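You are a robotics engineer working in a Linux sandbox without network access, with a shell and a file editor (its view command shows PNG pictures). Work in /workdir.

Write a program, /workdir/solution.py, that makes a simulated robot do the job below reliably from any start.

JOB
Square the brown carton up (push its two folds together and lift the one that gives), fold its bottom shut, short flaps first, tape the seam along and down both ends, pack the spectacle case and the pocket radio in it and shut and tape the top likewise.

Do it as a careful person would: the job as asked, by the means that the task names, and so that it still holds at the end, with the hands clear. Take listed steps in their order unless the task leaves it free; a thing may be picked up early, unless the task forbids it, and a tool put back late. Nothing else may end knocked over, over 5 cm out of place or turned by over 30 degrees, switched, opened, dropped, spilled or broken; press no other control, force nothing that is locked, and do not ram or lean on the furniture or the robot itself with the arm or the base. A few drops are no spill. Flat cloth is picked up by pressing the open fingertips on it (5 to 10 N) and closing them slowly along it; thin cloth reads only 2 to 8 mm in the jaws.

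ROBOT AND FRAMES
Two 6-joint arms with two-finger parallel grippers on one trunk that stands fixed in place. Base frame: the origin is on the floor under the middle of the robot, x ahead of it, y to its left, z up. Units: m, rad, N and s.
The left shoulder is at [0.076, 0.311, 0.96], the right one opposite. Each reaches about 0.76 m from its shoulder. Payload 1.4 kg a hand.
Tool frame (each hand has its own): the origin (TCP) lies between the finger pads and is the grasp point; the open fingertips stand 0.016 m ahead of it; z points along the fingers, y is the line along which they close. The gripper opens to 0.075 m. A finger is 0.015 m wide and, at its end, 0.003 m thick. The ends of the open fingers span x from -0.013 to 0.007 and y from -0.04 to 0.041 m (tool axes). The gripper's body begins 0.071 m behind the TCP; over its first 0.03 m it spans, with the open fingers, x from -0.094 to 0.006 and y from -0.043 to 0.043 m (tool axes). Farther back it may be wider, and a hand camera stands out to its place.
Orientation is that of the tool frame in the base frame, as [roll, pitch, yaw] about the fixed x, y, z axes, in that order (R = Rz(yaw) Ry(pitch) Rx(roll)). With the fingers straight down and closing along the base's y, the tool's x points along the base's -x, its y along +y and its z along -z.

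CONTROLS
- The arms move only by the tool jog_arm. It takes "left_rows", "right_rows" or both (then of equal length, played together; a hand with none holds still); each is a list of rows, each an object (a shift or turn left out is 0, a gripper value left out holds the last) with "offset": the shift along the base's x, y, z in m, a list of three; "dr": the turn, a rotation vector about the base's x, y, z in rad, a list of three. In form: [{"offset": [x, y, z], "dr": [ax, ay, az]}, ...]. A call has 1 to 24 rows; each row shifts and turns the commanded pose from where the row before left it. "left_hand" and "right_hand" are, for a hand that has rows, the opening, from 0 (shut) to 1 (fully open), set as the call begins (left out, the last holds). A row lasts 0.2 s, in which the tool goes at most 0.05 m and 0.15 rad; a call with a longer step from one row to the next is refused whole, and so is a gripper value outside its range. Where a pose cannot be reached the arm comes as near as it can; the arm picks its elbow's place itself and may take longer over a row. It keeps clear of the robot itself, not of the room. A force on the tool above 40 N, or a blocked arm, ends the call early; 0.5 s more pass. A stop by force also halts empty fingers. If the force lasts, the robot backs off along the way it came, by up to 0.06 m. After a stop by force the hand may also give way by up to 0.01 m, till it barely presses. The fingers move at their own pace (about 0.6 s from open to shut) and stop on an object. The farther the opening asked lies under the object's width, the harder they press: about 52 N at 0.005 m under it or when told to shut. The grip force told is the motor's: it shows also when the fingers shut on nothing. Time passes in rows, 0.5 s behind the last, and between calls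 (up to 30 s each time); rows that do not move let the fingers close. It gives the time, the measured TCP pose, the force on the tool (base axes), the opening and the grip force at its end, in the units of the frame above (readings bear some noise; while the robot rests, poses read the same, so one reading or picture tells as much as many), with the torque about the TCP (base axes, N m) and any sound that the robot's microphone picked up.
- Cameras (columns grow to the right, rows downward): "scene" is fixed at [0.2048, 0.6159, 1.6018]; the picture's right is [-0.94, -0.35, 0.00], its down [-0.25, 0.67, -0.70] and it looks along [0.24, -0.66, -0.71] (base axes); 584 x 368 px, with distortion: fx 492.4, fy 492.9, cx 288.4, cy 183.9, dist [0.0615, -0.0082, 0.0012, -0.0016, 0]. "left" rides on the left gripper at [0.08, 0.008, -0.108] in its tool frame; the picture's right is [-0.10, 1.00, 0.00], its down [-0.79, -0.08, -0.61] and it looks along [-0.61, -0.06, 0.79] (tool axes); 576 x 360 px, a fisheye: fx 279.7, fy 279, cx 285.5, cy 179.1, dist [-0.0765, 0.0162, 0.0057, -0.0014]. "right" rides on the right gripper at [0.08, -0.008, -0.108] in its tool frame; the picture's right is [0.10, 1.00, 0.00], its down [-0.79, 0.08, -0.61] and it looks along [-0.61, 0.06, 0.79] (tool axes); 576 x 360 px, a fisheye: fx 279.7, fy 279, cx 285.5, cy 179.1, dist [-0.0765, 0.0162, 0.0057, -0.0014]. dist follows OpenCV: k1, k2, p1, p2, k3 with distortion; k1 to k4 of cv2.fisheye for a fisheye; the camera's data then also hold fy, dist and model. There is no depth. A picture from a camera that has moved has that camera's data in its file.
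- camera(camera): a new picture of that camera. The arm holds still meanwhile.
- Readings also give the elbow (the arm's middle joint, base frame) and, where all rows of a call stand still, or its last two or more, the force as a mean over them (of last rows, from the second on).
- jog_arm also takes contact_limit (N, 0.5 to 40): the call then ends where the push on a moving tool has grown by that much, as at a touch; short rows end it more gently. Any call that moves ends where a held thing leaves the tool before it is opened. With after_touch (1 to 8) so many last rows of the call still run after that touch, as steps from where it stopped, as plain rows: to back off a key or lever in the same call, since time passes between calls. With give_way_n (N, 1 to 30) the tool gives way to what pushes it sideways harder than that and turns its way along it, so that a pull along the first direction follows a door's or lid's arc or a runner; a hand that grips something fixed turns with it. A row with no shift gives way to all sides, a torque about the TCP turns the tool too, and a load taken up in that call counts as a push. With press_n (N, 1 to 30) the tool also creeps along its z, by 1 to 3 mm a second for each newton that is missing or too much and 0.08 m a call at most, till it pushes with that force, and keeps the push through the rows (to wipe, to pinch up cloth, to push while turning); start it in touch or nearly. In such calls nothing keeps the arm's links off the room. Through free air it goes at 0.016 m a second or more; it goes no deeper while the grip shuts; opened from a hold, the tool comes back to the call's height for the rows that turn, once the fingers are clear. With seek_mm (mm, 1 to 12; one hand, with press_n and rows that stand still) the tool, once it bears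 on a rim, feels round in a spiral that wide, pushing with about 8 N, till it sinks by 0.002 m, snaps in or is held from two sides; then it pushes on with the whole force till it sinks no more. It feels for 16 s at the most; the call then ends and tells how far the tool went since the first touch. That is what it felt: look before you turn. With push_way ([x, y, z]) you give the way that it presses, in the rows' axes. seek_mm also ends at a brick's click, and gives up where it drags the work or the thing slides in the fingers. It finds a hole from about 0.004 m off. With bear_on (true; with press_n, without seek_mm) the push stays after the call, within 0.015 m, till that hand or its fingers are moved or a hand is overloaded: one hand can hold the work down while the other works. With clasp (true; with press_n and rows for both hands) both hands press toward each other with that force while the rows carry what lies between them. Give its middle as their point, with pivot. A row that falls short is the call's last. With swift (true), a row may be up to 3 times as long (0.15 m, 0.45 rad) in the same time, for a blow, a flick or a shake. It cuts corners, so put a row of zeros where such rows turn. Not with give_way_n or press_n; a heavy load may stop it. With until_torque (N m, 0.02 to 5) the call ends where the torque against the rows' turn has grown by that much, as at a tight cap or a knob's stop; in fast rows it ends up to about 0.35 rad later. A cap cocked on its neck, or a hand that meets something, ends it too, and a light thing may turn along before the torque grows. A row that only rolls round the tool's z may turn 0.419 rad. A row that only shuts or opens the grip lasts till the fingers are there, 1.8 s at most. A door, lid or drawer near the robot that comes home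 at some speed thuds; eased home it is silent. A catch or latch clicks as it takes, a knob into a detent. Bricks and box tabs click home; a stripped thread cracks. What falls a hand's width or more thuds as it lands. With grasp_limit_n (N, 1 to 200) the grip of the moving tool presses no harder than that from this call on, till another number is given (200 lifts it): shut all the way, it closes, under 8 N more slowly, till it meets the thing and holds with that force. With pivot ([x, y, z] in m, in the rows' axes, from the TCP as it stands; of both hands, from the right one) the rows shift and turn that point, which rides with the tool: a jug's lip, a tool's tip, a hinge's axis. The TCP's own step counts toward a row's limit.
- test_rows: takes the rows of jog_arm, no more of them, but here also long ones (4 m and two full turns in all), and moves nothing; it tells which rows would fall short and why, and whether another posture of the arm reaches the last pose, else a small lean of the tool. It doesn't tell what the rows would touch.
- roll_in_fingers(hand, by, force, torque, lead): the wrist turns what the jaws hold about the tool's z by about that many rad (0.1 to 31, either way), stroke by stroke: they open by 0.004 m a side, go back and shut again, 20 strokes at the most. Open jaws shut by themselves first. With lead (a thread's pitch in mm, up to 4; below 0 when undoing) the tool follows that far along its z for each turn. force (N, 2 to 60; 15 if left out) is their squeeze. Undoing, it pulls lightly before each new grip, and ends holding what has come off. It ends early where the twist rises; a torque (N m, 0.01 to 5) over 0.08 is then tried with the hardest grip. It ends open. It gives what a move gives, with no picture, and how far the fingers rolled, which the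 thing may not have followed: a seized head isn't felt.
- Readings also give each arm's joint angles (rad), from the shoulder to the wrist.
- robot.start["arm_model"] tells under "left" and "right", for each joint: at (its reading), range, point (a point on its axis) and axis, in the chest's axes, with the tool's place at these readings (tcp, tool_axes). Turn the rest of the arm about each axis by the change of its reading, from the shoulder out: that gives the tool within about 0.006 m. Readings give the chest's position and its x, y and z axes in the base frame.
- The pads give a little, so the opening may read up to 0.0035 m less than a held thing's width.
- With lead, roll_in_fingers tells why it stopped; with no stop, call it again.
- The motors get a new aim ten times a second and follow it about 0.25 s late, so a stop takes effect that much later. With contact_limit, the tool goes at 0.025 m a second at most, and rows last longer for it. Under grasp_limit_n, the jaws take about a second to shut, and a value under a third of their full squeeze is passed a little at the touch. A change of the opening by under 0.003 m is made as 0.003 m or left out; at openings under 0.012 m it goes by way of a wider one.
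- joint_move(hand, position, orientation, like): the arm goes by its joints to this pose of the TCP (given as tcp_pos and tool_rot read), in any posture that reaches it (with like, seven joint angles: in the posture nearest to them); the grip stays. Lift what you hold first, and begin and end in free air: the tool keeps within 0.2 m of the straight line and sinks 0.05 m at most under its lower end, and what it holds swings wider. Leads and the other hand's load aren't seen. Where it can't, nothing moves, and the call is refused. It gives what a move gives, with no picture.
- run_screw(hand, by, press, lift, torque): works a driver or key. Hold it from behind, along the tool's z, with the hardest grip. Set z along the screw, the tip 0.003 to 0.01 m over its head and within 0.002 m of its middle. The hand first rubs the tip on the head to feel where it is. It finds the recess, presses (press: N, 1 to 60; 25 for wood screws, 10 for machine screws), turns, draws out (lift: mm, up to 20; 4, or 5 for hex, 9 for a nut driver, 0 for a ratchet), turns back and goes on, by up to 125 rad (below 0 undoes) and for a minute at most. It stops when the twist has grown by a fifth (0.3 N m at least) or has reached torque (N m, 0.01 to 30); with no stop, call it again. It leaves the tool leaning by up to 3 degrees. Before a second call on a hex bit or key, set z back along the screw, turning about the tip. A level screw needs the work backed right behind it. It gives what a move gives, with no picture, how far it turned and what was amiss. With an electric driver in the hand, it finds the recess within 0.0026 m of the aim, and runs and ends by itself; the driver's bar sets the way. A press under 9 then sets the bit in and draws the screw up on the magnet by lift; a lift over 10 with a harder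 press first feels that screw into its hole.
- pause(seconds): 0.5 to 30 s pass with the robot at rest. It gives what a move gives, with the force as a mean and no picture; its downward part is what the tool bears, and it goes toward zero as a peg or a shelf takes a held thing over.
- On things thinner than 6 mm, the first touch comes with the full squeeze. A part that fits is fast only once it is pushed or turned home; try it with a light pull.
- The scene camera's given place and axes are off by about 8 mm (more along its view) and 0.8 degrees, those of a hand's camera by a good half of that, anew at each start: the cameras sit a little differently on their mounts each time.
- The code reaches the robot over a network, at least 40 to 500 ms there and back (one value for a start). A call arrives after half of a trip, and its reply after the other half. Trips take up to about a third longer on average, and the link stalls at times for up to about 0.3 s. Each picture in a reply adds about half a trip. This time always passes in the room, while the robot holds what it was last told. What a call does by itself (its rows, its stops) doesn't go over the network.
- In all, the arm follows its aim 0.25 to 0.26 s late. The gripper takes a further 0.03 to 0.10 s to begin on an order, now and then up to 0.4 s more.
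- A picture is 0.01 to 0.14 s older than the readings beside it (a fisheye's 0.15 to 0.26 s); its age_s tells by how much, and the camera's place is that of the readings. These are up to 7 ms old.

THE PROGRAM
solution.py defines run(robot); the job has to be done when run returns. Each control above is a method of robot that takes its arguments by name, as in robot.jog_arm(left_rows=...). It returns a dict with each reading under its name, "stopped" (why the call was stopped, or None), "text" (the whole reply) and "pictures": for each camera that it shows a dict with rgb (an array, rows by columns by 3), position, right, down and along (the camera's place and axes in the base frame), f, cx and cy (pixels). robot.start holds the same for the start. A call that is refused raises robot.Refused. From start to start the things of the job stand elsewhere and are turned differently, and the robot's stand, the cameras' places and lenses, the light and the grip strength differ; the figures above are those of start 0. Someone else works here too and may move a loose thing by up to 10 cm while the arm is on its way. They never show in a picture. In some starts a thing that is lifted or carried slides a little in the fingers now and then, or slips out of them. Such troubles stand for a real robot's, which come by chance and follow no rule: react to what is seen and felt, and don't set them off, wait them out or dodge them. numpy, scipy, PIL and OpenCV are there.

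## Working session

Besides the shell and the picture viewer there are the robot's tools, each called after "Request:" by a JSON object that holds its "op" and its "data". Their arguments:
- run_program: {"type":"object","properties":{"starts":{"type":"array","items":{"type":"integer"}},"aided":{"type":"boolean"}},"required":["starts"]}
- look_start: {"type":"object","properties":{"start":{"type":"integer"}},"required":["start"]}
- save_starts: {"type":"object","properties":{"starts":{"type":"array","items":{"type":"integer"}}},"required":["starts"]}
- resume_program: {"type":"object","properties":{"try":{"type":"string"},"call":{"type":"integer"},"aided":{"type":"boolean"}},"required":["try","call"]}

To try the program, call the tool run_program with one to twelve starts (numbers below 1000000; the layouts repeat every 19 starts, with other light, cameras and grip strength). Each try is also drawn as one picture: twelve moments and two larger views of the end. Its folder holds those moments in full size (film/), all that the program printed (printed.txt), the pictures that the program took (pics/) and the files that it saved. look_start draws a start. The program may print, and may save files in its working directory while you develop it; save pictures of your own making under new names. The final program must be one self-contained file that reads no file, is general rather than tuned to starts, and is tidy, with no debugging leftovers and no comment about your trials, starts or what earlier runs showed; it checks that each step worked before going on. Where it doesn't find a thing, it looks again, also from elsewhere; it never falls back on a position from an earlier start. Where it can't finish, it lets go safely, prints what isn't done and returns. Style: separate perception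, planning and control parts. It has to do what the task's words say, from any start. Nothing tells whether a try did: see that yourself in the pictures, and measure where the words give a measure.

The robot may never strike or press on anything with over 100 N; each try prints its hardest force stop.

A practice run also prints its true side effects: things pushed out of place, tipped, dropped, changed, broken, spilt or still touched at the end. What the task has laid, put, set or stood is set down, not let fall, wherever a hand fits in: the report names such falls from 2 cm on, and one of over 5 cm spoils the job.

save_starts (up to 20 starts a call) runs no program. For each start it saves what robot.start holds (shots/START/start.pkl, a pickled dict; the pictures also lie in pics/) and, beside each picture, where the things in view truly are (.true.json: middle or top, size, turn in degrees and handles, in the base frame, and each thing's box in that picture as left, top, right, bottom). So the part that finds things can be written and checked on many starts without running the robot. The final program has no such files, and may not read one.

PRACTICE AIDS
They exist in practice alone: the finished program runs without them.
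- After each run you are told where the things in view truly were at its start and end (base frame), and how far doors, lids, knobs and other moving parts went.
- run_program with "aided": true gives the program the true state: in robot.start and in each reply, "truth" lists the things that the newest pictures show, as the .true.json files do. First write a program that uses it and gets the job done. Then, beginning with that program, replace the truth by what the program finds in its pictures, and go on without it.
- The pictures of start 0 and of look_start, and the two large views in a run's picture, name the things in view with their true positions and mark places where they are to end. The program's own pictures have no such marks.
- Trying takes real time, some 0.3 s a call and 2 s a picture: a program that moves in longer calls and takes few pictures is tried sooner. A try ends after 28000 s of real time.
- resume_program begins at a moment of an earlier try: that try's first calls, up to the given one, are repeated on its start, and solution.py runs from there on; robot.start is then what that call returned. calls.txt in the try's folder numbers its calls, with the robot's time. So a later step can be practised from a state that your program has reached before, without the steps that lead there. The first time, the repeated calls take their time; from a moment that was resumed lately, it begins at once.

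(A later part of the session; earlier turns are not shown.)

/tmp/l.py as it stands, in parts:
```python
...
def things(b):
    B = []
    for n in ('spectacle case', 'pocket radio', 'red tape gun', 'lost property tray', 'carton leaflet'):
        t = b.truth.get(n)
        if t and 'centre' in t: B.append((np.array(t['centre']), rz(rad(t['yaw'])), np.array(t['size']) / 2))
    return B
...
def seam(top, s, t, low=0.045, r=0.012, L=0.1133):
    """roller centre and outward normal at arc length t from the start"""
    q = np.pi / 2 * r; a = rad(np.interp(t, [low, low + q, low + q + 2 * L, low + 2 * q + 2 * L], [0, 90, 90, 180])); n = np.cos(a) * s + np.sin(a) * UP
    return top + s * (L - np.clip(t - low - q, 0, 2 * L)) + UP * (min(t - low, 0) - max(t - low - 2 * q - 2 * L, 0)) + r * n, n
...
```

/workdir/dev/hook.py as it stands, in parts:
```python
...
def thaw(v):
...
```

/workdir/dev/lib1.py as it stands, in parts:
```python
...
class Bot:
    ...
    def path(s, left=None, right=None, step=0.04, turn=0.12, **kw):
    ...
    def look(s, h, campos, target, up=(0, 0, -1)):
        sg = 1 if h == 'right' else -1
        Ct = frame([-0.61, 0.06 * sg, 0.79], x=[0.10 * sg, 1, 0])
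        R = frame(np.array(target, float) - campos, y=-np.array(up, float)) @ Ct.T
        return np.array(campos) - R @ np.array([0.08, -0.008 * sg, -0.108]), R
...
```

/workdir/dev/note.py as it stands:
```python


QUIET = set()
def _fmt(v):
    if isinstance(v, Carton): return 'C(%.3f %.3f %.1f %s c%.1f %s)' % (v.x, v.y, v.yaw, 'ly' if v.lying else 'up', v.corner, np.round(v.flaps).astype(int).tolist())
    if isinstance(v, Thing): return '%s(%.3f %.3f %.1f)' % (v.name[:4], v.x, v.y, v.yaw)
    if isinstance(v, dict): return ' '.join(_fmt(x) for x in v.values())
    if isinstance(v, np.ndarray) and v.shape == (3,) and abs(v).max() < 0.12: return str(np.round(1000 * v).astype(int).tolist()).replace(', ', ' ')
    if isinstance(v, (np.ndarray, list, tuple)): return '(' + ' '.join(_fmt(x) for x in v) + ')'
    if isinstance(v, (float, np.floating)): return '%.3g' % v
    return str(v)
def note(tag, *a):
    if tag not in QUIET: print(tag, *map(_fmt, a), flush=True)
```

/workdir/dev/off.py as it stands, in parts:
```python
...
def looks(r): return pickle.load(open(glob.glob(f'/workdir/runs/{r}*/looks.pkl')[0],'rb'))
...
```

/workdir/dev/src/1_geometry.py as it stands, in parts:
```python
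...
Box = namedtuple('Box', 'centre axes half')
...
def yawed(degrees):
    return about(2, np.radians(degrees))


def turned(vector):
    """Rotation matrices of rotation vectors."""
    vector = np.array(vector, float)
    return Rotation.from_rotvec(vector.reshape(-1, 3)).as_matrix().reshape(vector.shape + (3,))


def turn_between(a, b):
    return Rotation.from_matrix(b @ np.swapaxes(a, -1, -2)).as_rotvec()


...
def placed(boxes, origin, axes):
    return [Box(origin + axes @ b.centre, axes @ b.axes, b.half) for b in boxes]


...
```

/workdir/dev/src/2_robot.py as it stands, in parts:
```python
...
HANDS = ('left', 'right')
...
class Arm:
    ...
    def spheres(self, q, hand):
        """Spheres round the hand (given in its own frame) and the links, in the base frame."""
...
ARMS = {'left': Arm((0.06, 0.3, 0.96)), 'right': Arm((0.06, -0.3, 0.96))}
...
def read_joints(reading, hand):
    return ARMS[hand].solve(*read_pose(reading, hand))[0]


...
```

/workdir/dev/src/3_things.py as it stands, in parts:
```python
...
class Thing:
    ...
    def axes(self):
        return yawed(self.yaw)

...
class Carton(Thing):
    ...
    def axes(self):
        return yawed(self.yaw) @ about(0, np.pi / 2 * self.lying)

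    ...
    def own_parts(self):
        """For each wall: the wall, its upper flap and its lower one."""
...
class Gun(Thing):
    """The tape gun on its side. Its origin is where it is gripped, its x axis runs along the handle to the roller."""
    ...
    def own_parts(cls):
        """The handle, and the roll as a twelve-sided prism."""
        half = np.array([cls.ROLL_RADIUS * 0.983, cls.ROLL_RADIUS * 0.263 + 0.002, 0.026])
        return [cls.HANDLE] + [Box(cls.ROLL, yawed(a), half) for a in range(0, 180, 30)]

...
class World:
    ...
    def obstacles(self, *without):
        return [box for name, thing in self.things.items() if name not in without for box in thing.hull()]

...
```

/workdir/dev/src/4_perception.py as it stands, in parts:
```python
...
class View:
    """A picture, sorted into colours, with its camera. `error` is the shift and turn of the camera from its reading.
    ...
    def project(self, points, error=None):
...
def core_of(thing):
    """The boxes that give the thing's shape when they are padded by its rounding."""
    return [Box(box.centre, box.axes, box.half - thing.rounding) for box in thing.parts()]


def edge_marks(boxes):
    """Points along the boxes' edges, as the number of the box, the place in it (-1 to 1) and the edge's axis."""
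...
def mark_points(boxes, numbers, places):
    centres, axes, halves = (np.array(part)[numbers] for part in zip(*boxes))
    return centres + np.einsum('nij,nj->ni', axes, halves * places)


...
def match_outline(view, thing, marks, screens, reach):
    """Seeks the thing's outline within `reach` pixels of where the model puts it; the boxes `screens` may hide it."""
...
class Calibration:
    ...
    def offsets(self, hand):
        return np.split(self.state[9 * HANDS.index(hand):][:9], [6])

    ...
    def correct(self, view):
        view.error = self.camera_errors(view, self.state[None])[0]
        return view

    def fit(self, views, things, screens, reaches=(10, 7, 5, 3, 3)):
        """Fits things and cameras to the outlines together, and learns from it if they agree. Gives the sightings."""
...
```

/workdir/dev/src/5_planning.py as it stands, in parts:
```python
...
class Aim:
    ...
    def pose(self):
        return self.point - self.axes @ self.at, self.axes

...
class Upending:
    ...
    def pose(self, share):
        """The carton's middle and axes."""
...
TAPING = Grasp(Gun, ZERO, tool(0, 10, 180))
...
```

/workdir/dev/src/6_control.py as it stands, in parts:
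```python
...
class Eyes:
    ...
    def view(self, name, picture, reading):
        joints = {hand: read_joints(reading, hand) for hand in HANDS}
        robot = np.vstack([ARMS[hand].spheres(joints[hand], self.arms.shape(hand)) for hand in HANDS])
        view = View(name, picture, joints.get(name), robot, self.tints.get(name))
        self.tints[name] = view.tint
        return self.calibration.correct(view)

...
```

View /tmp/m.png

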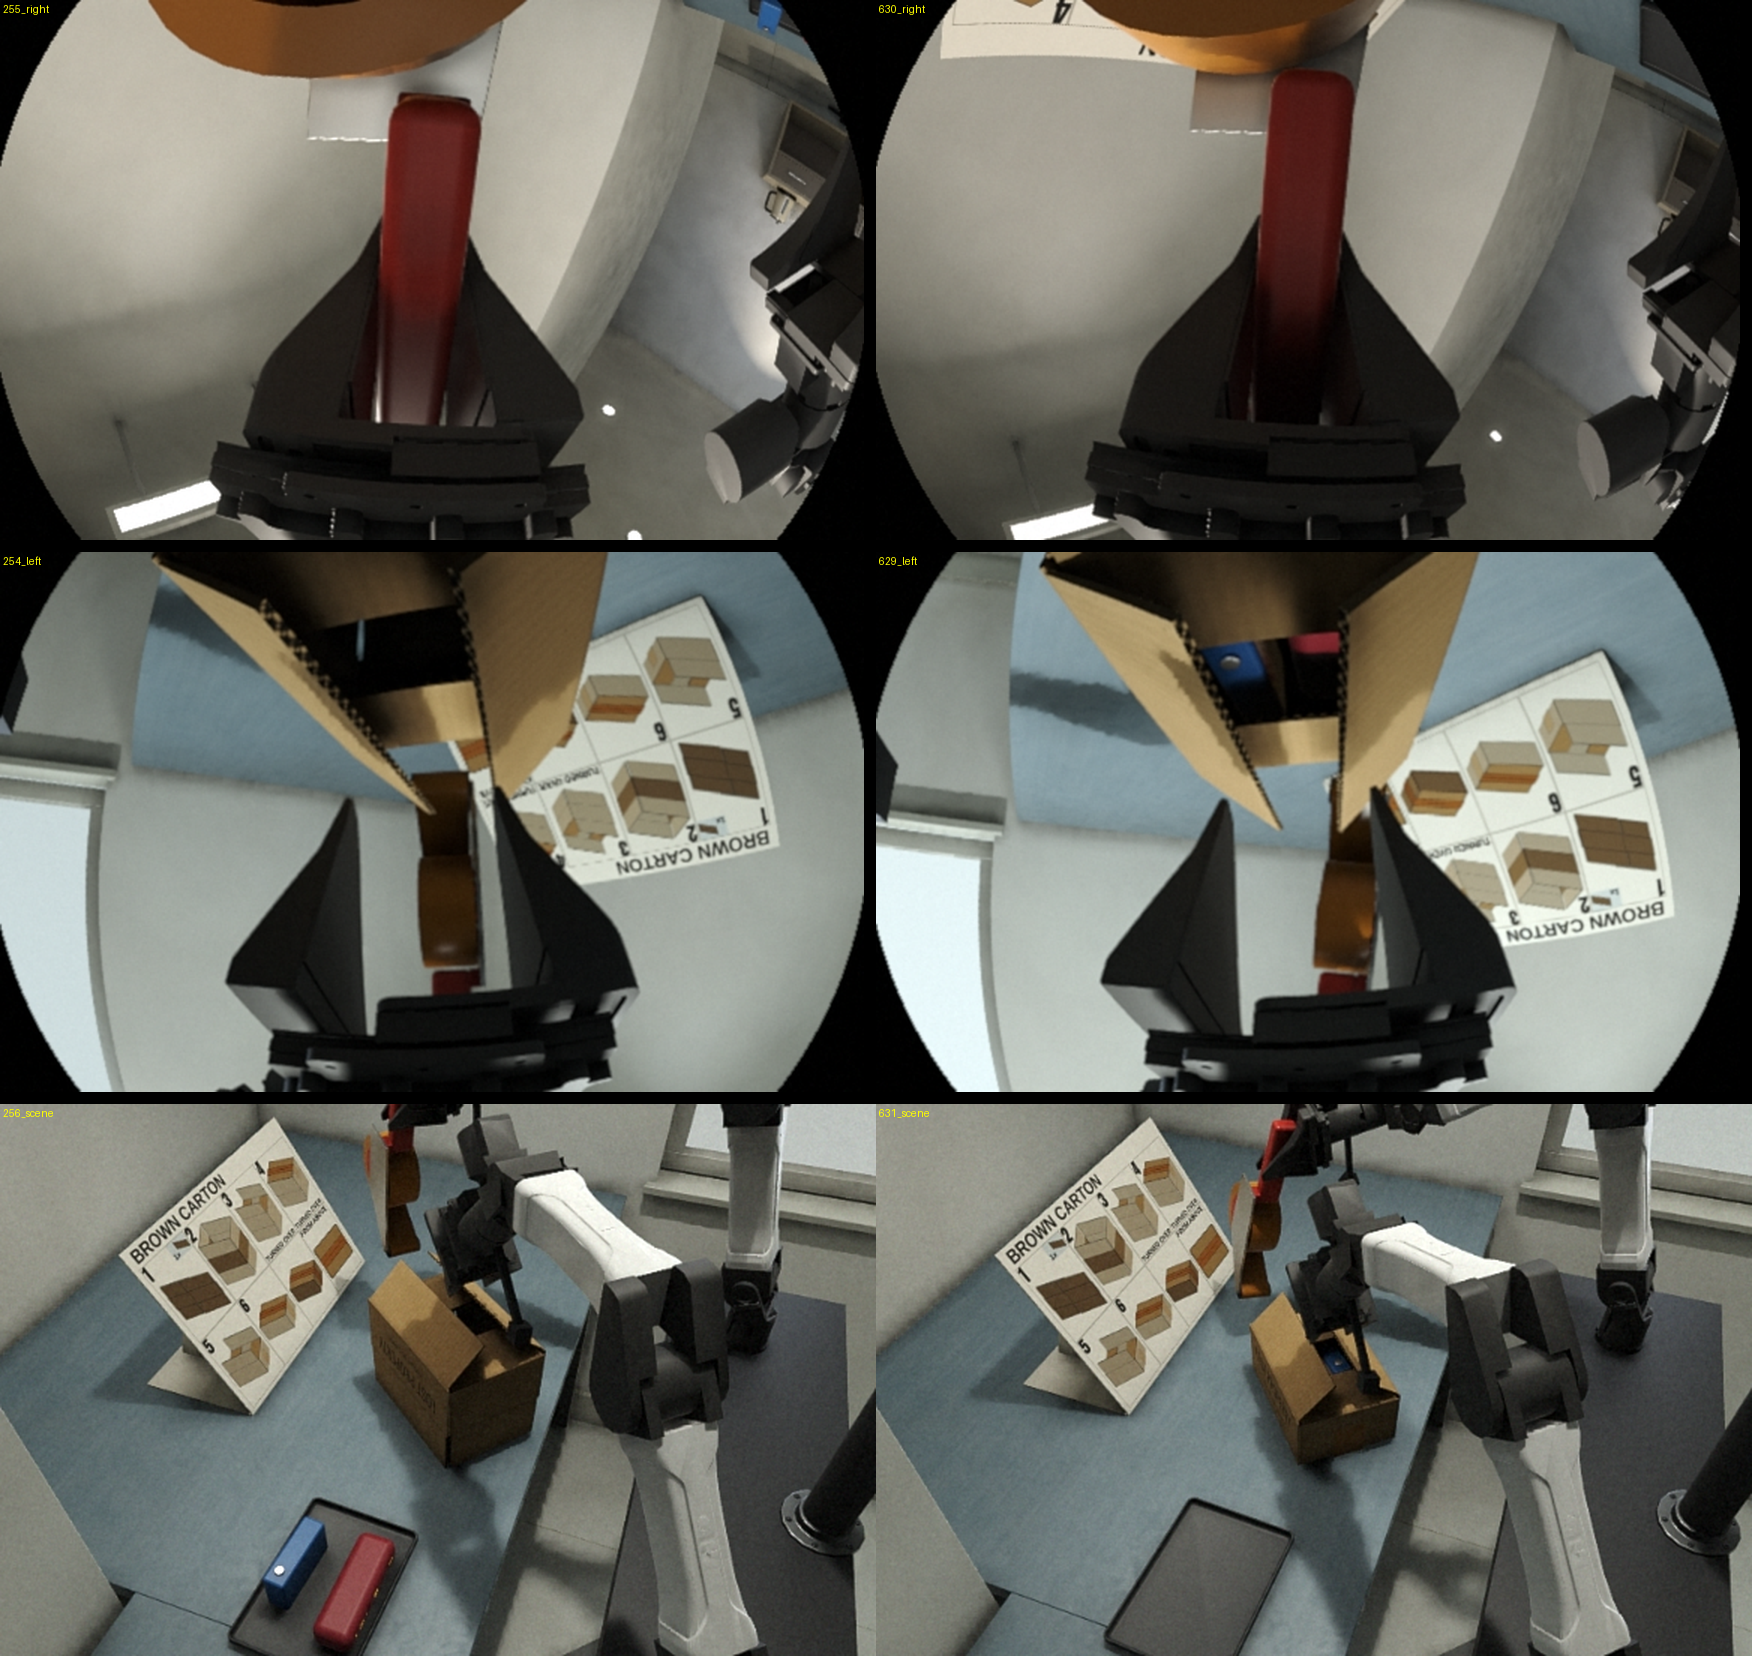

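```bash
cd /workdir; cat dev/src/4_perception*; cat dev/off.py
```

```text
# ======================================================================================================================
# Perception
# ======================================================================================================================
def ramp(value, low, high):
    return np.clip((value - low) / (high - low), 0, 1).astype(np.float32)


class View:
    """A picture, sorted into colours, with its camera. `error` is the shift and turn of the camera from its reading.

    `joints` are those read at the arm that carries the camera, `robot` is spheres round both arms.
    """

    def __init__(self, name, picture, joints, robot, tint):
        self.name, self.lens, self.joints = name, picture, joints
        self.read_place = np.array(picture['position'], float)
        self.read_axes = frame(np.array(picture['along'], float), np.array(picture['right'], float))
        self.error = np.zeros(6)
        red, green, blue = np.moveaxis(np.log(cv2.GaussianBlur(np.float32(picture['rgb']), (0, 0), 0.7) + 4), -1, 0)
        features = np.stack([red - blue, (red + blue) / 2 - green, green], -1)
        self.tint = self.table_tint(features) if tint is None else tint
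        warmth, redness, light = np.moveaxis(features - self.tint, -1, 0)
        is_red, smooth = ramp(redness, 0.1, 0.35), cv2.GaussianBlur(warmth, (0, 0), 1.5)
        brown, blue = ramp(warmth, 0.3, 0.7) * (1 - is_red), ramp(warmth, -0.15, -0.55)
        table = ramp(np.abs(smooth), 0.15, 0.09) * ramp(light, -0.9, -0.6) * (1 - is_red)
        grey = np.clip(1 - table - brown - blue - is_red, 0, 1)
        paper = ramp(smooth, 0.08, 0.16) * ramp(warmth, 0.65, 0.5) * ramp(light, -0.25, 0.05)
        self.colours = {'red': is_red, 'blue': blue, 'brown': brown, 'table': table, 'worktop': table + brown,
                        'tape': ramp(warmth, 1.1, 1.35) * (1 - is_red), 'grey': grey, 'paper': paper,
                        'bright': np.maximum(ramp(warmth, 0.5, 1.0), is_red), 'dark': grey * ramp(light, -0.1, -0.4)}
        rows, columns = np.indices(red.shape)
        within = np.hypot(columns - picture['cx'], rows - picture['cy']) < (278 if name in HANDS else np.inf)
        self.colours['seen'] = cv2.erode(np.float32(within), np.ones((5, 5)), borderValue=0)
        self.colours['clear'] = self.colours['seen'] * (1 - self.shadow_of(robot) * np.float32(grey > 0.4))

    def shadow_of(self, spheres):
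        """Where in the picture the spheres may be, given a wide margin."""
        mask = np.zeros(self.lens['rgb'].shape[:2], np.float32)
        rays, radii = spheres[:, :3] - self.read_place, 1.35 * spheres[:, 3] + 0.01
        ahead = (norm(rays) > radii + 0.04) & (unit(rays) @ self.read_axes[:, 2] > 0.35)
        sizes = 1.15 * self.lens['f'] * radii / norm(rays)
        for (column, row), size in zip(self.project(spheres[ahead, :3]), sizes[ahead]):
            cv2.circle(mask, (int(column), int(row)), int(size), 1, -1)
        return mask

    def table_tint(self, features):
        """The features of the table top: of the cooler part of what is seen in front of the robot."""
        x, y = np.meshgrid(np.linspace(0.36, 0.7, 40), np.linspace(-0.7, 0.3, 90))
        seen = sample(features, self.project(np.stack([x, y, 0 * x + TABLE], -1))).reshape(-1, 3)
        seen = seen[(seen[:, 2] > np.log(50)) & (seen[:, 0] > -0.5)]
        return np.median(seen[seen[:, 0] < np.percentile(seen[:, 0], 8) + 0.08], 0)

    @property
    def place(self):
        return self.read_place + self.error[:3]

    def project(self, points, error=None):
        error = self.error if error is None else error
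        ray = (points - self.read_place - error[:3]) @ (turned(error[3:]) @ self.read_axes)
        k, off = self.lens['dist'], norm(ray[..., :2]) + 1e-9
        if self.lens['model'] == 'fisheye':
            angle = np.arctan2(off, ray[..., 2])
            flat = ray[..., :2] * (angle * np.polyval([*k[3::-1], 1], angle ** 2) / off)[..., None]
        else:
            flat = ray[..., :2] / np.maximum(ray[..., 2:], 0.01)
            square = (flat ** 2).sum(-1, keepdims=True)
            decentring = np.array([k[3], k[2]])
            flat = flat * (np.polyval([k[4], k[1], k[0], 1], square) + 2 * (flat @ decentring)[..., None])
            flat = flat + square * decentring
        return flat * [self.lens['f'], self.lens['fy']] + [self.lens['cx'], self.lens['cy']]

    def shade(self, colour, pixels):
        return sample(self.colours[colour], pixels)

    def hits(self, points, boxes, share=np.inf):
        """Whether the rays toward the points meet a box, within that share of the way to the points."""
        hit = np.zeros(points.shape[:-1], bool)
        for box in boxes:
            start, way = (self.place - box.centre) @ box.axes, (points - self.place) @ box.axes + 1e-12
            a, b = (box.half - start) / way, (-box.half - start) / way
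            enter, leave = np.minimum(a, b).max(-1), np.maximum(a, b).min(-1)
            hit |= (enter < leave) & (leave > 0) & (enter < share)
        return hit


def sample(image, pixels):
    pixels = np.asarray(pixels, np.float32)
    flat = np.zeros((-(-pixels.size // 2048) * 1024, 2), np.float32)
    flat[:pixels.size // 2] = pixels.reshape(-1, 2)
    if not len(flat):
        return np.zeros(pixels.shape[:-1] + image.shape[2:])
    values = cv2.remap(image, flat.reshape(-1, 1024, 2), None, cv2.INTER_LINEAR).reshape(len(flat), -1)
    return values[:pixels.size // 2].reshape(pixels.shape[:-1] + image.shape[2:])


def core_of(thing):
    """The boxes that give the thing's shape when they are padded by its rounding."""
    return [Box(box.centre, box.axes, box.half - thing.rounding) for box in thing.parts()]


def edge_marks(boxes):
    """Points along the boxes' edges, as the number of the box, the place in it (-1 to 1) and the edge's axis."""
    marks = []
    for number, box in enumerate(boxes):
        for axis in range(3):
            count = int(box.half[axis] / 0.004)
            for a, b in ((-1, -1), (-1, 1), (1, -1), (1, 1)):
                marks += [(number, *np.roll([(2 * i + 1) / count - 1, a, b], axis), axis) for i in range(count)]
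    marks = np.array(marks)
    return marks[:, 0].astype(int), marks[:, 1:4], marks[:, 4].astype(int)


def mark_points(boxes, numbers, places):
    centres, axes, halves = (np.array(part)[numbers] for part in zip(*boxes))
    return centres + np.einsum('nij,nj->ni', axes, halves * places)


Match = namedtuple('Match', 'marks normals pixels sought')


def match_outline(view, thing, marks, screens, reach):
    """Seeks the thing's outline within `reach` pixels of where the model puts it; the boxes `screens` may hide it."""
    boxes, (numbers, places, edges) = core_of(thing), marks
    points = mark_points(boxes, numbers, places)
    ways = np.array([box.axes for box in boxes])[numbers, :, edges]
    aside = unit(np.cross(ways, points - view.place)) * norm(points - view.place)[:, None] / view.lens['f']
    aside *= np.where(view.hits(points + 0.3 * aside, boxes), -1, 1)[:, None]
    hit = view.hits(points + np.array([0.3, 2.5, 6, -2.0])[:, None, None] * aside, boxes)
    core, points = view.project(points), points + thing.rounding * unit(aside)
    pixels = view.project(points)
    chosen = np.flatnonzero(~hit[:3].any(0) & hit[3] & (view.shade('seen', pixels) > 0.5))
    chosen = chosen[~view.hits(points[chosen] + 3 * aside[chosen], screens, 0.98)]
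    points, pixels, aside = points[chosen], pixels[chosen], aside[chosen]
    normals = unit(view.project(points + 0.001 * ways[chosen]) - pixels) @ np.array([[0, 1.0], [-1, 0]])
    normals *= np.sign(((view.project(points + aside) - pixels) * normals).sum(-1))[:, None]
    steps = np.arange(-reach - 3, reach + 4)
    profile = view.shade(thing.colour, pixels[:, None] + steps[:, None] * normals[:, None])
    windows = np.lib.stride_tricks.sliding_window_view(profile, 7, axis=1)
    fall = windows @ np.array([1, 1, 1, 0, -1, -1, -1]) / 3
    best = np.argmax(fall - 0.25 * np.abs(steps[3:-3]) / reach, axis=1)
    window, fall = windows[np.arange(len(best)), best], fall[np.arange(len(best)), best]
    drops = np.maximum(-np.diff(window), 0) + 1e-6
    offset = best - reach + drops @ np.arange(-2.5, 3) / drops.sum(-1)
    found = pixels + offset[:, None] * normals
    beyond = found + 4 * normals
    clear = view.shade('clear', beyond) > 0.5
    good = (fall > 0.45) & clear
    return Match(chosen[good], normals[good], (found - pixels + core[chosen])[good], clear.sum())


def mount_shift(hand, views):
    """How far the hand's camera sits off its nominal place, in the tool frame, told by where it sees the open tips."""
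    place, axes = camera_mount(hand)
    view, dark = views[0], np.min([view.colours['dark'] for view in views], 0)
    wedge = np.array([(0.002, 0.001, 0.016), (0.002, 0.003, 0.016), (-0.012, 0.004, 0.016), (0.004, 0.001, -0.01),
                      (-0.036, 0.001, -0.01), (-0.036, 0.01, -0.01), (0.004, 0.01, -0.01)])

    def pixels(points, shift=ZERO):
        return view.project(view.place + (points - place - shift) @ axes @ view.read_axes.T)

    slopes, offsets = [np.eye(3) / 0.004], [ZERO]
    for side in (-1, 1):
        finger = (wedge + [0, OPEN / 2, 0]) * [1, side, 1]
        left, top = np.round(pixels(finger[0])).astype(int) - [16, 10]
        outline = cv2.convexHull(np.round((pixels(finger) - [left, top]) * 16).astype(np.int32))
        pattern = cv2.fillConvexPoly(np.zeros((36, 33), np.uint8), outline, 255, cv2.LINE_AA, 4).astype(np.float32)
        likeness = cv2.matchTemplate(dark[top - 24:top + 60, left - 26:left + 59], pattern, cv2.TM_CCOEFF_NORMED)
        _, best, _, found = cv2.minMaxLoc(likeness)
        if 0.8 < best < 0.995:
            slopes.append(np.array([pixels(finger[0], step) - pixels(finger[0]) for step in np.eye(3) / 1e3]).T * 1e3)
            offsets.append(np.subtract(found, [26, 24]))
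    return np.linalg.lstsq(np.vstack(slopes), np.concatenate(offsets), rcond=None)[0]


def likeness(views, probes, poses):
    """For rows of x, y and yaw: how well the probes show their colours, from -0.5 to 1, summed over the views."""
    total = 0
    for points, colour in probes:
        world = points @ np.swapaxes(yawed(poses[:, 2]), 1, 2) + (poses * [1, 1, 0])[:, None]
        for view in views:
            pixels = view.project(world)
            total = total + (1.5 * view.shade(colour, pixels) - 0.5 * view.shade('clear', pixels)).sum(-1)
    return total / sum(len(points) for points, _ in probes)


def search(views, thing, spread):
    """Where about the views show the thing, given the spread of its x, y and yaw; and how well they show it there."""
    probes, start = thing.probes(), np.array([thing.x, thing.y, thing.yaw])
    poses = start + np.array(spread) * np.random.default_rng(0).uniform(-1, 1, (int(300 + 2e4 * spread[0]), 3))
    poses[0] = start
    scores = likeness(views, probes, poses)
    tops = [maximise(lambda p: likeness(views, probes, p), poses[k], [0.02, 0.02, 12], 48, 6)
            for k in np.argsort(-scores)[:3]]
    score, pose = max(tops, key=lambda top: top[0])
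    return (thing.at(pose, pose[2]), score) if score > 1.04 * scores[0] + 0.02 else (thing, scores[0])


def align(view, things):
    """Turns a camera that is not calibrated yet until it roughly sees the things where they are."""
    start = view.error.copy()

    def score(turn):
        view.error = start + np.r_[ZERO, turn]
        return sum(likeness([view], probes, pose)[0] for probes, pose in placed_probes) - 5 * turn @ turn

    placed_probes = [(thing.probes(), np.array([[thing.x, thing.y, thing.yaw]])) for thing in things]
    score(maximise(lambda turns: np.array([score(turn) for turn in turns]), ZERO, [0.035] * 3, 40, 5)[1])


def front_edge(views):
    """The x at which the table's colour begins."""
    xs = np.arange(0.12, 0.5, 0.004)
    points = lattice(xs, np.linspace(-0.5, 0.1, 40), TABLE).reshape(len(xs), -1, 3)
    cover = sum(view.shade('worktop', view.project(points)).mean(1) for view in views)
    return xs[4 + np.argmax(np.convolve(cover, [1, 1, 1, 1, 0, -1, -1, -1, -1], 'valid'))]


Sighting = namedtuple('Sighting', 'thing agreement doubt')


class Calibration:
    """What the pictures have told of the errors of the readings.

    The state holds, for each arm, the offsets of its six joints and a shift, then the scene camera's shift and turn.
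    """
    ARM_SPREAD = [0.01, 0.02, 0.025, 0.05, 0.03, 0.04, 0.004, 0.004, 0.004]
    SPREAD = np.array(2 * ARM_SPREAD + [0.01] * 3 + [0.012] * 3)
    WOBBLE = np.array([0.002] * 3 + [0.007] * 3)

    def __init__(self):
        self.state, self.covariance = np.zeros(24), np.diag(self.SPREAD ** 2)
        self.mount = {hand: ZERO for hand in HANDS}

    def offsets(self, hand):
        return np.split(self.state[9 * HANDS.index(hand):][:9], [6])

    def camera_errors(self, view, states):
        if view.name not in HANDS:
            return states[:, 18:]
        arm, own = ARMS[view.name], states[:, 9 * HANDS.index(view.name):]
        (tcp, axes), (true_tcp, true_axes) = arm.pose(view.joints), arm.pose(view.joints + own[:, :6])
        place = true_tcp + own[:, 6:9] + true_axes @ ((view.read_place - tcp) @ axes + self.mount[view.name])
        return np.hstack([place - view.read_place, turn_between(axes, true_axes)])

    def correct(self, view):
        view.error = self.camera_errors(view, self.state[None])[0]
        return view

    def fit(self, views, things, screens, reaches=(10, 7, 5, 3, 3)):
        """Fits things and cameras to the outlines together, and learns from it if they agree. Gives the sightings."""
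        spreads = [self.WOBBLE * (1 if view.name in HANDS else 0.1) for view in views] + [t.leeway for t in things]
        ends = np.cumsum([24] + [len(spread) for spread in spreads])
        slots = [slice(a, b) for a, b in zip(ends, ends[1:])]
        prior = np.diag(np.r_[np.zeros(24), np.concatenate(spreads) ** -2.0])
        prior[:24, :24] = np.linalg.inv(self.covariance)
        marks = [edge_marks(core_of(thing)) for thing in things]
        x = np.zeros(ends[-1])
        for view, slot in zip(views, slots):
            x[slot] = view.error - self.camera_errors(view, self.state[None])[0]
        for reach in reaches:
            fitted = [thing.varied(x[slot]) for thing, slot in zip(things, slots[len(views):])]
            slopes, misses, sizes, owners, sought = self.linearise(views, fitted, marks, screens, slots, x, reach)
            step = 0 * x
            for _ in range(4):
                weights = 1 / (1 + ((misses + slopes @ step) / (reach / 3)) ** 2) / sizes ** 2
                information = slopes.T @ (slopes * weights[:, None]) + prior
                step = -np.linalg.solve(information, slopes.T @ (weights * misses) + prior @ x)
            x, misses = x + step, misses + slopes @ step
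        covariance = np.linalg.inv(information)
        sightings = []
        for number, (thing, slot) in enumerate(zip(things, slots[len(views):])):
            agreement = np.sum((owners == number) & (np.abs(misses) < 1.5 + 0.3 * sizes)) / (sought[number] + 4)
            sightings.append(Sighting(thing.varied(x[slot]), agreement, np.sqrt(np.trace(covariance[slot, slot][:2, :2]))))
        if sightings[0].agreement > 0.7:
            self.state = self.state + x[:24]
            self.covariance = 0.97 * covariance[:24, :24] + 0.03 * np.diag(self.SPREAD ** 2) / 4
        return sightings

    def linearise(self, views, things, marks, screens, slots, x, reach):
        """For all outline points that are found: the slopes of their misses, the misses, their scatter and owners."""
        rows, sought = [], np.zeros(len(things))
        shapes = [[core_of(thing.varied(step * 1e-3)) for step in np.diag(thing.leeway)] for thing in things]
        for view, view_slot in zip(views, slots):
            errors = self.camera_errors(view, self.state + x[:24] + np.vstack([np.zeros(24), 1e-5 * np.eye(24)]))
            view.error = errors[0] + x[view_slot]
            for number, (thing, (numbers, places, _), slot) in enumerate(zip(things, marks, slots[len(views):])):
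                others = screens + [box for other in things if other is not thing for box in other.hull()]
                match = match_outline(view, thing, marks[number], others, reach)
                sought[number] += match.sought

                def miss(boxes, error=0):
                    points = mark_points(boxes, numbers[match.marks], places[match.marks])
                    return ((view.project(points, view.error + error) - match.pixels) * match.normals).sum(-1)

                core = core_of(thing)
                here, slopes = miss(core), np.zeros((len(match.marks), len(x)))
                slopes[:, view_slot] = np.array([miss(core, step) - here for step in 1e-5 * np.eye(6)]).T / 1e-5
                slopes[:, :24] = slopes[:, view_slot] @ (errors[1:] - errors[0]).T / 1e-5
                slopes[:, slot] = np.array([miss(boxes) - here for boxes in shapes[number]]).T * 1e3 / thing.leeway
                size = 2 * np.hypot(0.6, 0.001 * view.lens['f'] / norm(thing.centre - view.place))
                rows.append((slopes, here, 0 * here + size, 0 * here + number))
        return *(np.concatenate(part) for part in zip(*rows)), sought


# offline: all src + hook helpers
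import sys,glob,pickle,json,time
OFFLINE=1
for f in sorted(glob.glob('/workdir/dev/src/*.py'))+['/workdir/dev/note.py','/workdir/dev/hook.py']: exec(compile(open(f).read(),f,'exec'))
def looks(r): return pickle.load(open(glob.glob(f'/workdir/runs/{r}*/looks.pkl')[0],'rb'))
def state(r,c): return thaw(pickle.load(open(glob.glob(f'/workdir/runs/{r}*/state_{c}.pkl')[0],'rb')))
```

```bash
cd /workdir; python - <<'E'
from PIL import Image
ims=[Image.open(f).convert('RGB') for f in ['runs/068_start0/pics/617_right.png','runs/059_start0/pics/241_right.png','runs/059_start0/pics/221_right.png']]
c=[Image.open('runs/068_start0/pics/631_scene.png').crop((200,0,330,150)).resize((650,750),Image.LANCZOS),Image.open('runs/059_start0/pics/256_scene.png').crop((200,0,330,150)).resize((650,750),Image.LANCZOS)]
m=Image.new('RGB',(1728,1110))
for i,im in enumerate(ims): m.paste(im,(576*i,0))
for i,im in enumerate(c): m.paste(im,(660*i,360))
m.save('/tmp/m.png')
E
ls runs/059_start0/pics | grep right.png | tr '\n' ' '
```

```text
142_right.png 168_right.png 176_right.png 194_right.png 212_right.png 216_right.png 221_right.png 241_right.png 255_right.png 312_right.png 
```

View /tmp/m.png

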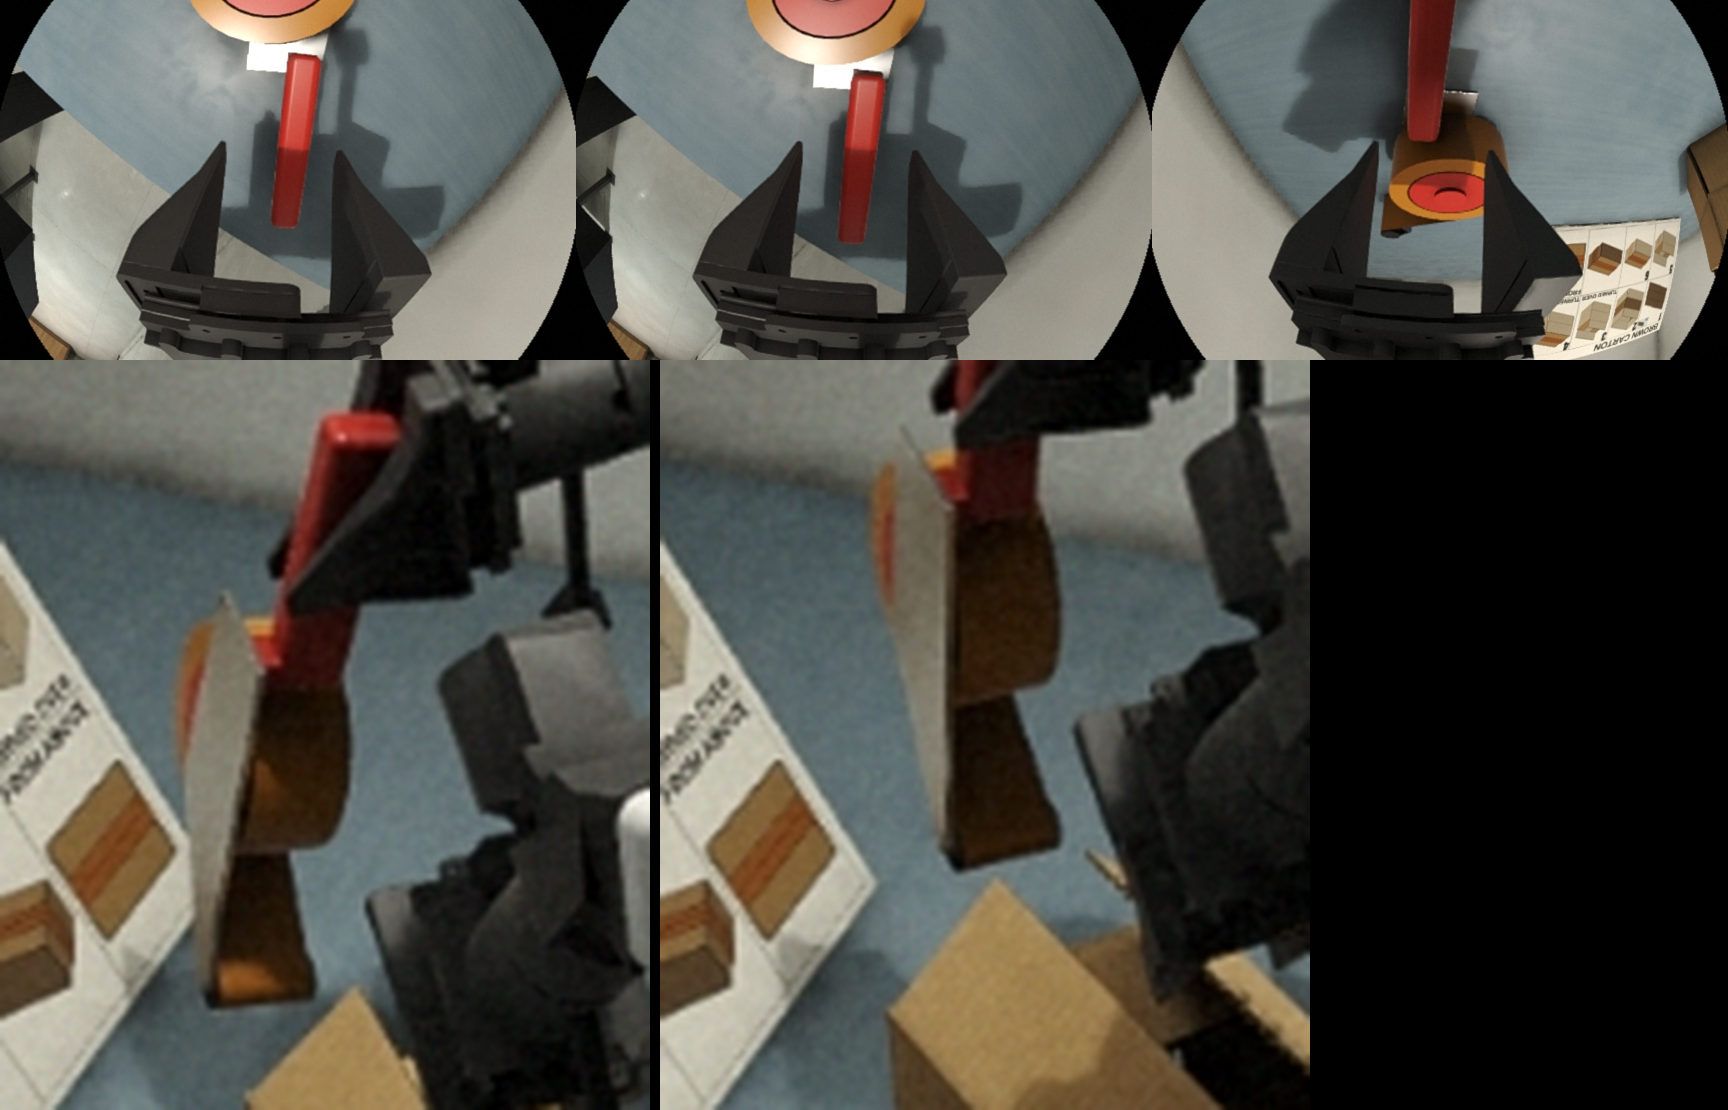

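```bash
cd /workdir
cat dev/tru.py | head -60; grep -n "def \|View(" dev/c6.py | head; ls dev
```

```text
# dev: truth -> models
def true_things(T):
    o = {}
    if 'brown carton' in T:
        t = T['brown carton']; c = np.array(t['centre']) + 0.075 * heading(t['yaw']); o['carton'] = Carton(c[0], c[1], t['yaw'], corner=2.0)
    if 'red tape gun' in T:
        t = T['red tape gun']; c = np.array(t['centre']) + yawed(t['yaw']) @ [-0.075, -0.018, 0]; o['tape gun'] = Gun(c[0], c[1], t['yaw'])
    for n, K, add in (('spectacle case', Case, 90), ('pocket radio', Radio, 0), ('lost property tray', Tray, 90)):
        if n in T: t = T[n]; o[K.name] = K(*t['centre'][:2], t['yaw'] + add)
    if 'carton leaflet' in T: t = T['carton leaflet']; c = np.array(t['centre']) - 0.0965 * heading(t['yaw'] + 90); o['leaflet'] = Leaflet(c[0], c[1], t['yaw'])
    return o
def survey(s):
    import pickle, glob, json
    D = pickle.load(open(glob.glob(f'/workdir/runs/05[01]_start{s}/views.pkl')[0], 'rb')); T = {}
    for d in D: T.update({t['name']: t for t in d['truth']})
    return D, T
def robot_spheres(reading):
    S = []
    for h in HANDS:
        q = ARMS[h].solve(np.array(reading[h + '_tcp_pos']), Rotation.from_euler('xyz', reading[h + '_tool_rot']).as_matrix())[0]
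        S.append(ARMS[h].spheres(q, hand_spheres(reading[h + '_finger_gap'])))
    S = np.vstack(S)
    return S
def draw(view, things, matches=()):
    I = view.lens['rgb'][..., ::-1].copy()
    for th in things:
        B = th.parts(); m = edge_marks(B)
        for p in view.project(mark_points(B, *m[:2])):
            if abs(p).max() < 2000: cv2.circle(I, tuple(np.round(p).astype(int)), 0, (255, 255, 0))
    for f in matches:
        for p in f: cv2.circle(I, tuple(np.round(p).astype(int)), 1, (0, 255, 0))
    return I
def read_joints(reading, h):
    return ARMS[h].solve(np.array(reading[h + '_tcp_pos']), Rotation.from_euler('xyz', reading[h + '_tool_rot']).as_matrix())[0] if h in HANDS else None
def err(a, b, period=180): return '%s(%.0f %.0f %.1f)' % (a.name[:4], 1000 * (a.x - b.x), 1000 * (a.y - b.y), wrap(a.yaw - b.yaw, period))
6:    def view(n,p,rd):
7:        v=View(n,p,read_joints(rd,n),robot_spheres(rd),tint.get(n)); tint[n]=v.tint; return v
build.sh
c1.py
c2.py
c3.py
c4.py
c5.py
c6.py
dry.py
dry.sh
e1.py
e10.py
e11.py
e12.py
e13.py
e14.py
e15.py
e16.py
e17.py
e18.py
e19.py
e2.py
e20.py
e21.py
e22.py
e23.py
e24.py
e25.py
e26.py
e27.py
e3.py
e4.py
e5.py
e6.py
e7.py
e8.py
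e9.py
ed.py
fake.py
go.sh
h_trace.py
h_x1.py
hook.py
lay.py
lay2.py
layouts.pkl
lib0.py
lib1.py
lib2.py
lib3.py
lib4.py
lib5.py
lib6.py
mk.sh
mklay.py
mont.py
note.py
off.py
plan.py
q1.py
q2.py
q3.py
q4.py
q5.py
q6.py
q7.py
s1.py
s2.py
s3.py
s4.py
sim.py
simr.py
src
survey.py
t0.py
t1.py
t2.py
tru.py
```

```bash
cd /workdir; cat >> dev/off.py <<'E'
from PIL import Image
def views_of(r, look):
    """rebuild the View objects of a logged look"""
    d = glob.glob(f'/workdir/runs/{r}*/')[0]; files = sorted(glob.glob(d + 'pics/*.png'), key=lambda f: int(os.path.basename(f).split('_')[0]))
    calls = [l.split() for l in open(d + 'calls.txt') if l.strip().endswith('camera')]; calls = [int(c[0]) for c in calls]
    files = [f for f in files if int(os.path.basename(f).split('_')[0]) > 0]
    of = dict(zip(calls[::-1], files[::-1])); cal = thaw(look['cal']); out = []
    for raw in look['views']:
        f = of[raw['call']] if raw['call'] else d + 'pics/000_%s.png' % raw['name']
        assert raw['name'] in f, (f, raw['name'], raw['call'])
        pic = dict(raw['lens'], rgb=np.array(Image.open(f).convert('RGB'))); J = {h: read_joints(raw['reading'], h) for h in HANDS}
        v = View(raw['name'], pic, J.get(raw['name']), np.vstack([ARMS[h].spheres(J[h], raw['shapes'][h]) for h in HANDS]), raw['tint']); v.raw = raw; v.file = f
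        out.append(cal.correct(v))
    return out, cal
def cal_pose(cal, reading, hand):
    o, s = cal.offsets(hand); t, a = ARMS[hand].pose(read_joints(reading, hand) + o); return t + s, a
def draw(view, things, scale=2, screens=(), reach=4):
    I = cv2.resize(view.lens['rgb'][..., ::-1], None, fx=scale, fy=scale, interpolation=cv2.INTER_CUBIC)
    for th, col in zip(things, ((255, 255, 0), (255, 0, 255), (0, 255, 255))):
        B = th.parts(); m = edge_marks(B)
        for p in view.project(mark_points(B, *m[:2])):
            if abs(p).max() < 2000: cv2.circle(I, tuple(np.round(scale * (p + .5) - .5).astype(int)), 0, col)
    if things and reach:
        for p in match_outline(view, things[0], edge_marks(core_of(things[0])), list(screens), reach).pixels: cv2.circle(I, tuple(np.round(scale * (p + .5) - .5).astype(int)), 1, (0, 255, 0))
    return I
E
cat > /tmp/t.py <<'E'
exec(open('/workdir/dev/off.py').read())
@dataclass(frozen=True, eq=False)
class Held:
    centre: np.ndarray
    axes: np.ndarray
    name,colour,rounding='tape gun','bright',0.0
    leeway=(0.015,0.004,0.01,1.5,10,1.5)
    def varied(self,by): return Held(self.centre+self.axes@by[:3], self.axes@turned(np.radians(by[3:])))
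    def parts(self): return placed(Gun.own_parts()+[Box(np.array([0.182,0.007,0.008]),yawed(-62),np.array([0.051,0.001,0.024])),Box(Gun.ROLLER,yawed(-62),np.array([0.011,0.011,0.024]))],self.centre,self.axes)
    def hull(self): return self.parts()
rows=[]
for r,k in (('059',-2),('068',-1)):
    L=looks(r)[k]; V,cal=views_of(r,L); print(L['call'],L['by'],[v.file[-14:] for v in V]); T=L['truth'].get('red tape gun'); print(T)
    tcp,ax=cal_pose(cal,V[0].raw['reading'],'right'); G=Held(tcp,ax@TAPING.axes.T); print('nominal bbox centre',G.centre+G.axes@[0.075,0.018,0.008])
    W=thaw(L['world'])
    for sel in ((0,1,2),(0,2),(1,),(0,),(2,)):
        import copy
        c=copy.deepcopy(cal); vs=[c.correct(V[i]) for i in sel]
        s=c.fit(vs,[G],W.obstacles(),(30,20,14,9,6,4,3))[0]; H=s.thing
        print(sel,'%.2f %.1f'%(s.agreement,1000*s.doubt),_fmt((H.centre-G.centre)@G.axes),np.degrees(turn_between(G.axes,H.axes)@G.axes).round(1),'roller',_fmt((H.centre+H.axes@Gun.ROLLER-G.centre-G.axes@Gun.ROLLER)@G.axes),(H.centre+H.axes@[0.075,0.018,0.008]).round(3))
        if len(sel)==3: rows.append(np.hstack([draw(v,[H],1.5,W.obstacles())[:540,150:750] for v in V]))
cv2.imwrite('/tmp/m.png',np.vstack(rows))
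E
python /tmp/t.py
```

```text
222 ['approach', 'tape', 'seal'] ['s/254_left.png', '/255_right.png', '/256_scene.png']
{'name': 'red tape gun', 'centre': [0.605, -0.296, 1.054], 'size': [0.307, 0.125, 0.058], 'yaw': -38.0, 'tilt': 91, 'foot_top_z': [0.891, 1.217], 'handles': [[0.579, -0.273, 1.143]]}
nominal bbox centre [ 0.59574522 -0.30005585  1.0582865 ]
(0, 1, 2) 0.39 5.6 [3 3 -1] [ 0.9 -0.2  1.2] roller [4 7 -1] [ 0.599 -0.303  1.056]
(0, 2) 0.58 5.6 [3 3 -1] [ 0.8 -0.2  1.1] roller [4 7 -1] [ 0.599 -0.303  1.056]
(1,) 0.08 15.3 [0 -1 0] [ 0.  -0.1  0. ] roller [0 -1 0] [ 0.595 -0.299  1.058]
(0,) 0.25 6.8 [4 0 0] [-0.  -1.7  0.3] roller [4 1 7] [ 0.595 -0.302  1.054]
(2,) 0.58 7.5 [-4 1 -3] [0.9 0.3 0.1] roller [-3 1 -5] [ 0.598 -0.298  1.062]
578 ['approach', 'tape', 'seal'] ['s/629_left.png', '/630_right.png', '/631_scene.png']
{'name': 'red tape gun', 'centre': [0.623, -0.29, 0.97], 'size': [0.307, 0.125, 0.058], 'yaw': -2.0, 'tilt': 101, 'foot_top_z': [0.805, 1.135], 'handles': [[0.588, -0.277, 1.057]]}
nominal bbox centre [ 0.60171933 -0.30378507  0.98386916]
(0, 1, 2) 0.53 4.4 [11 1 -8] [0.7 9.7 0.9] roller [10 5 -46] [ 0.621 -0.294  0.974]
(0, 2) 0.61 5.3 [11 2 -8] [0.7 9.9 0.7] roller [9 5 -46] [ 0.621 -0.294  0.974]
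(1,) 0.41 4.6 [-2 0 -2] [-0.  -1.3  0. ] roller [-2 0 3] [ 0.602 -0.304  0.986]
(0,) 0.58 6.5 [10 0 5] [-0.  13.8  0.2] roller [5 1 -47] [ 0.613 -0.297  0.975]
(2,) 0.59 6.6 [11 2 -8] [ 0.6 10.   0.5] roller [9 4 -46] [ 0.621 -0.294  0.974]
```

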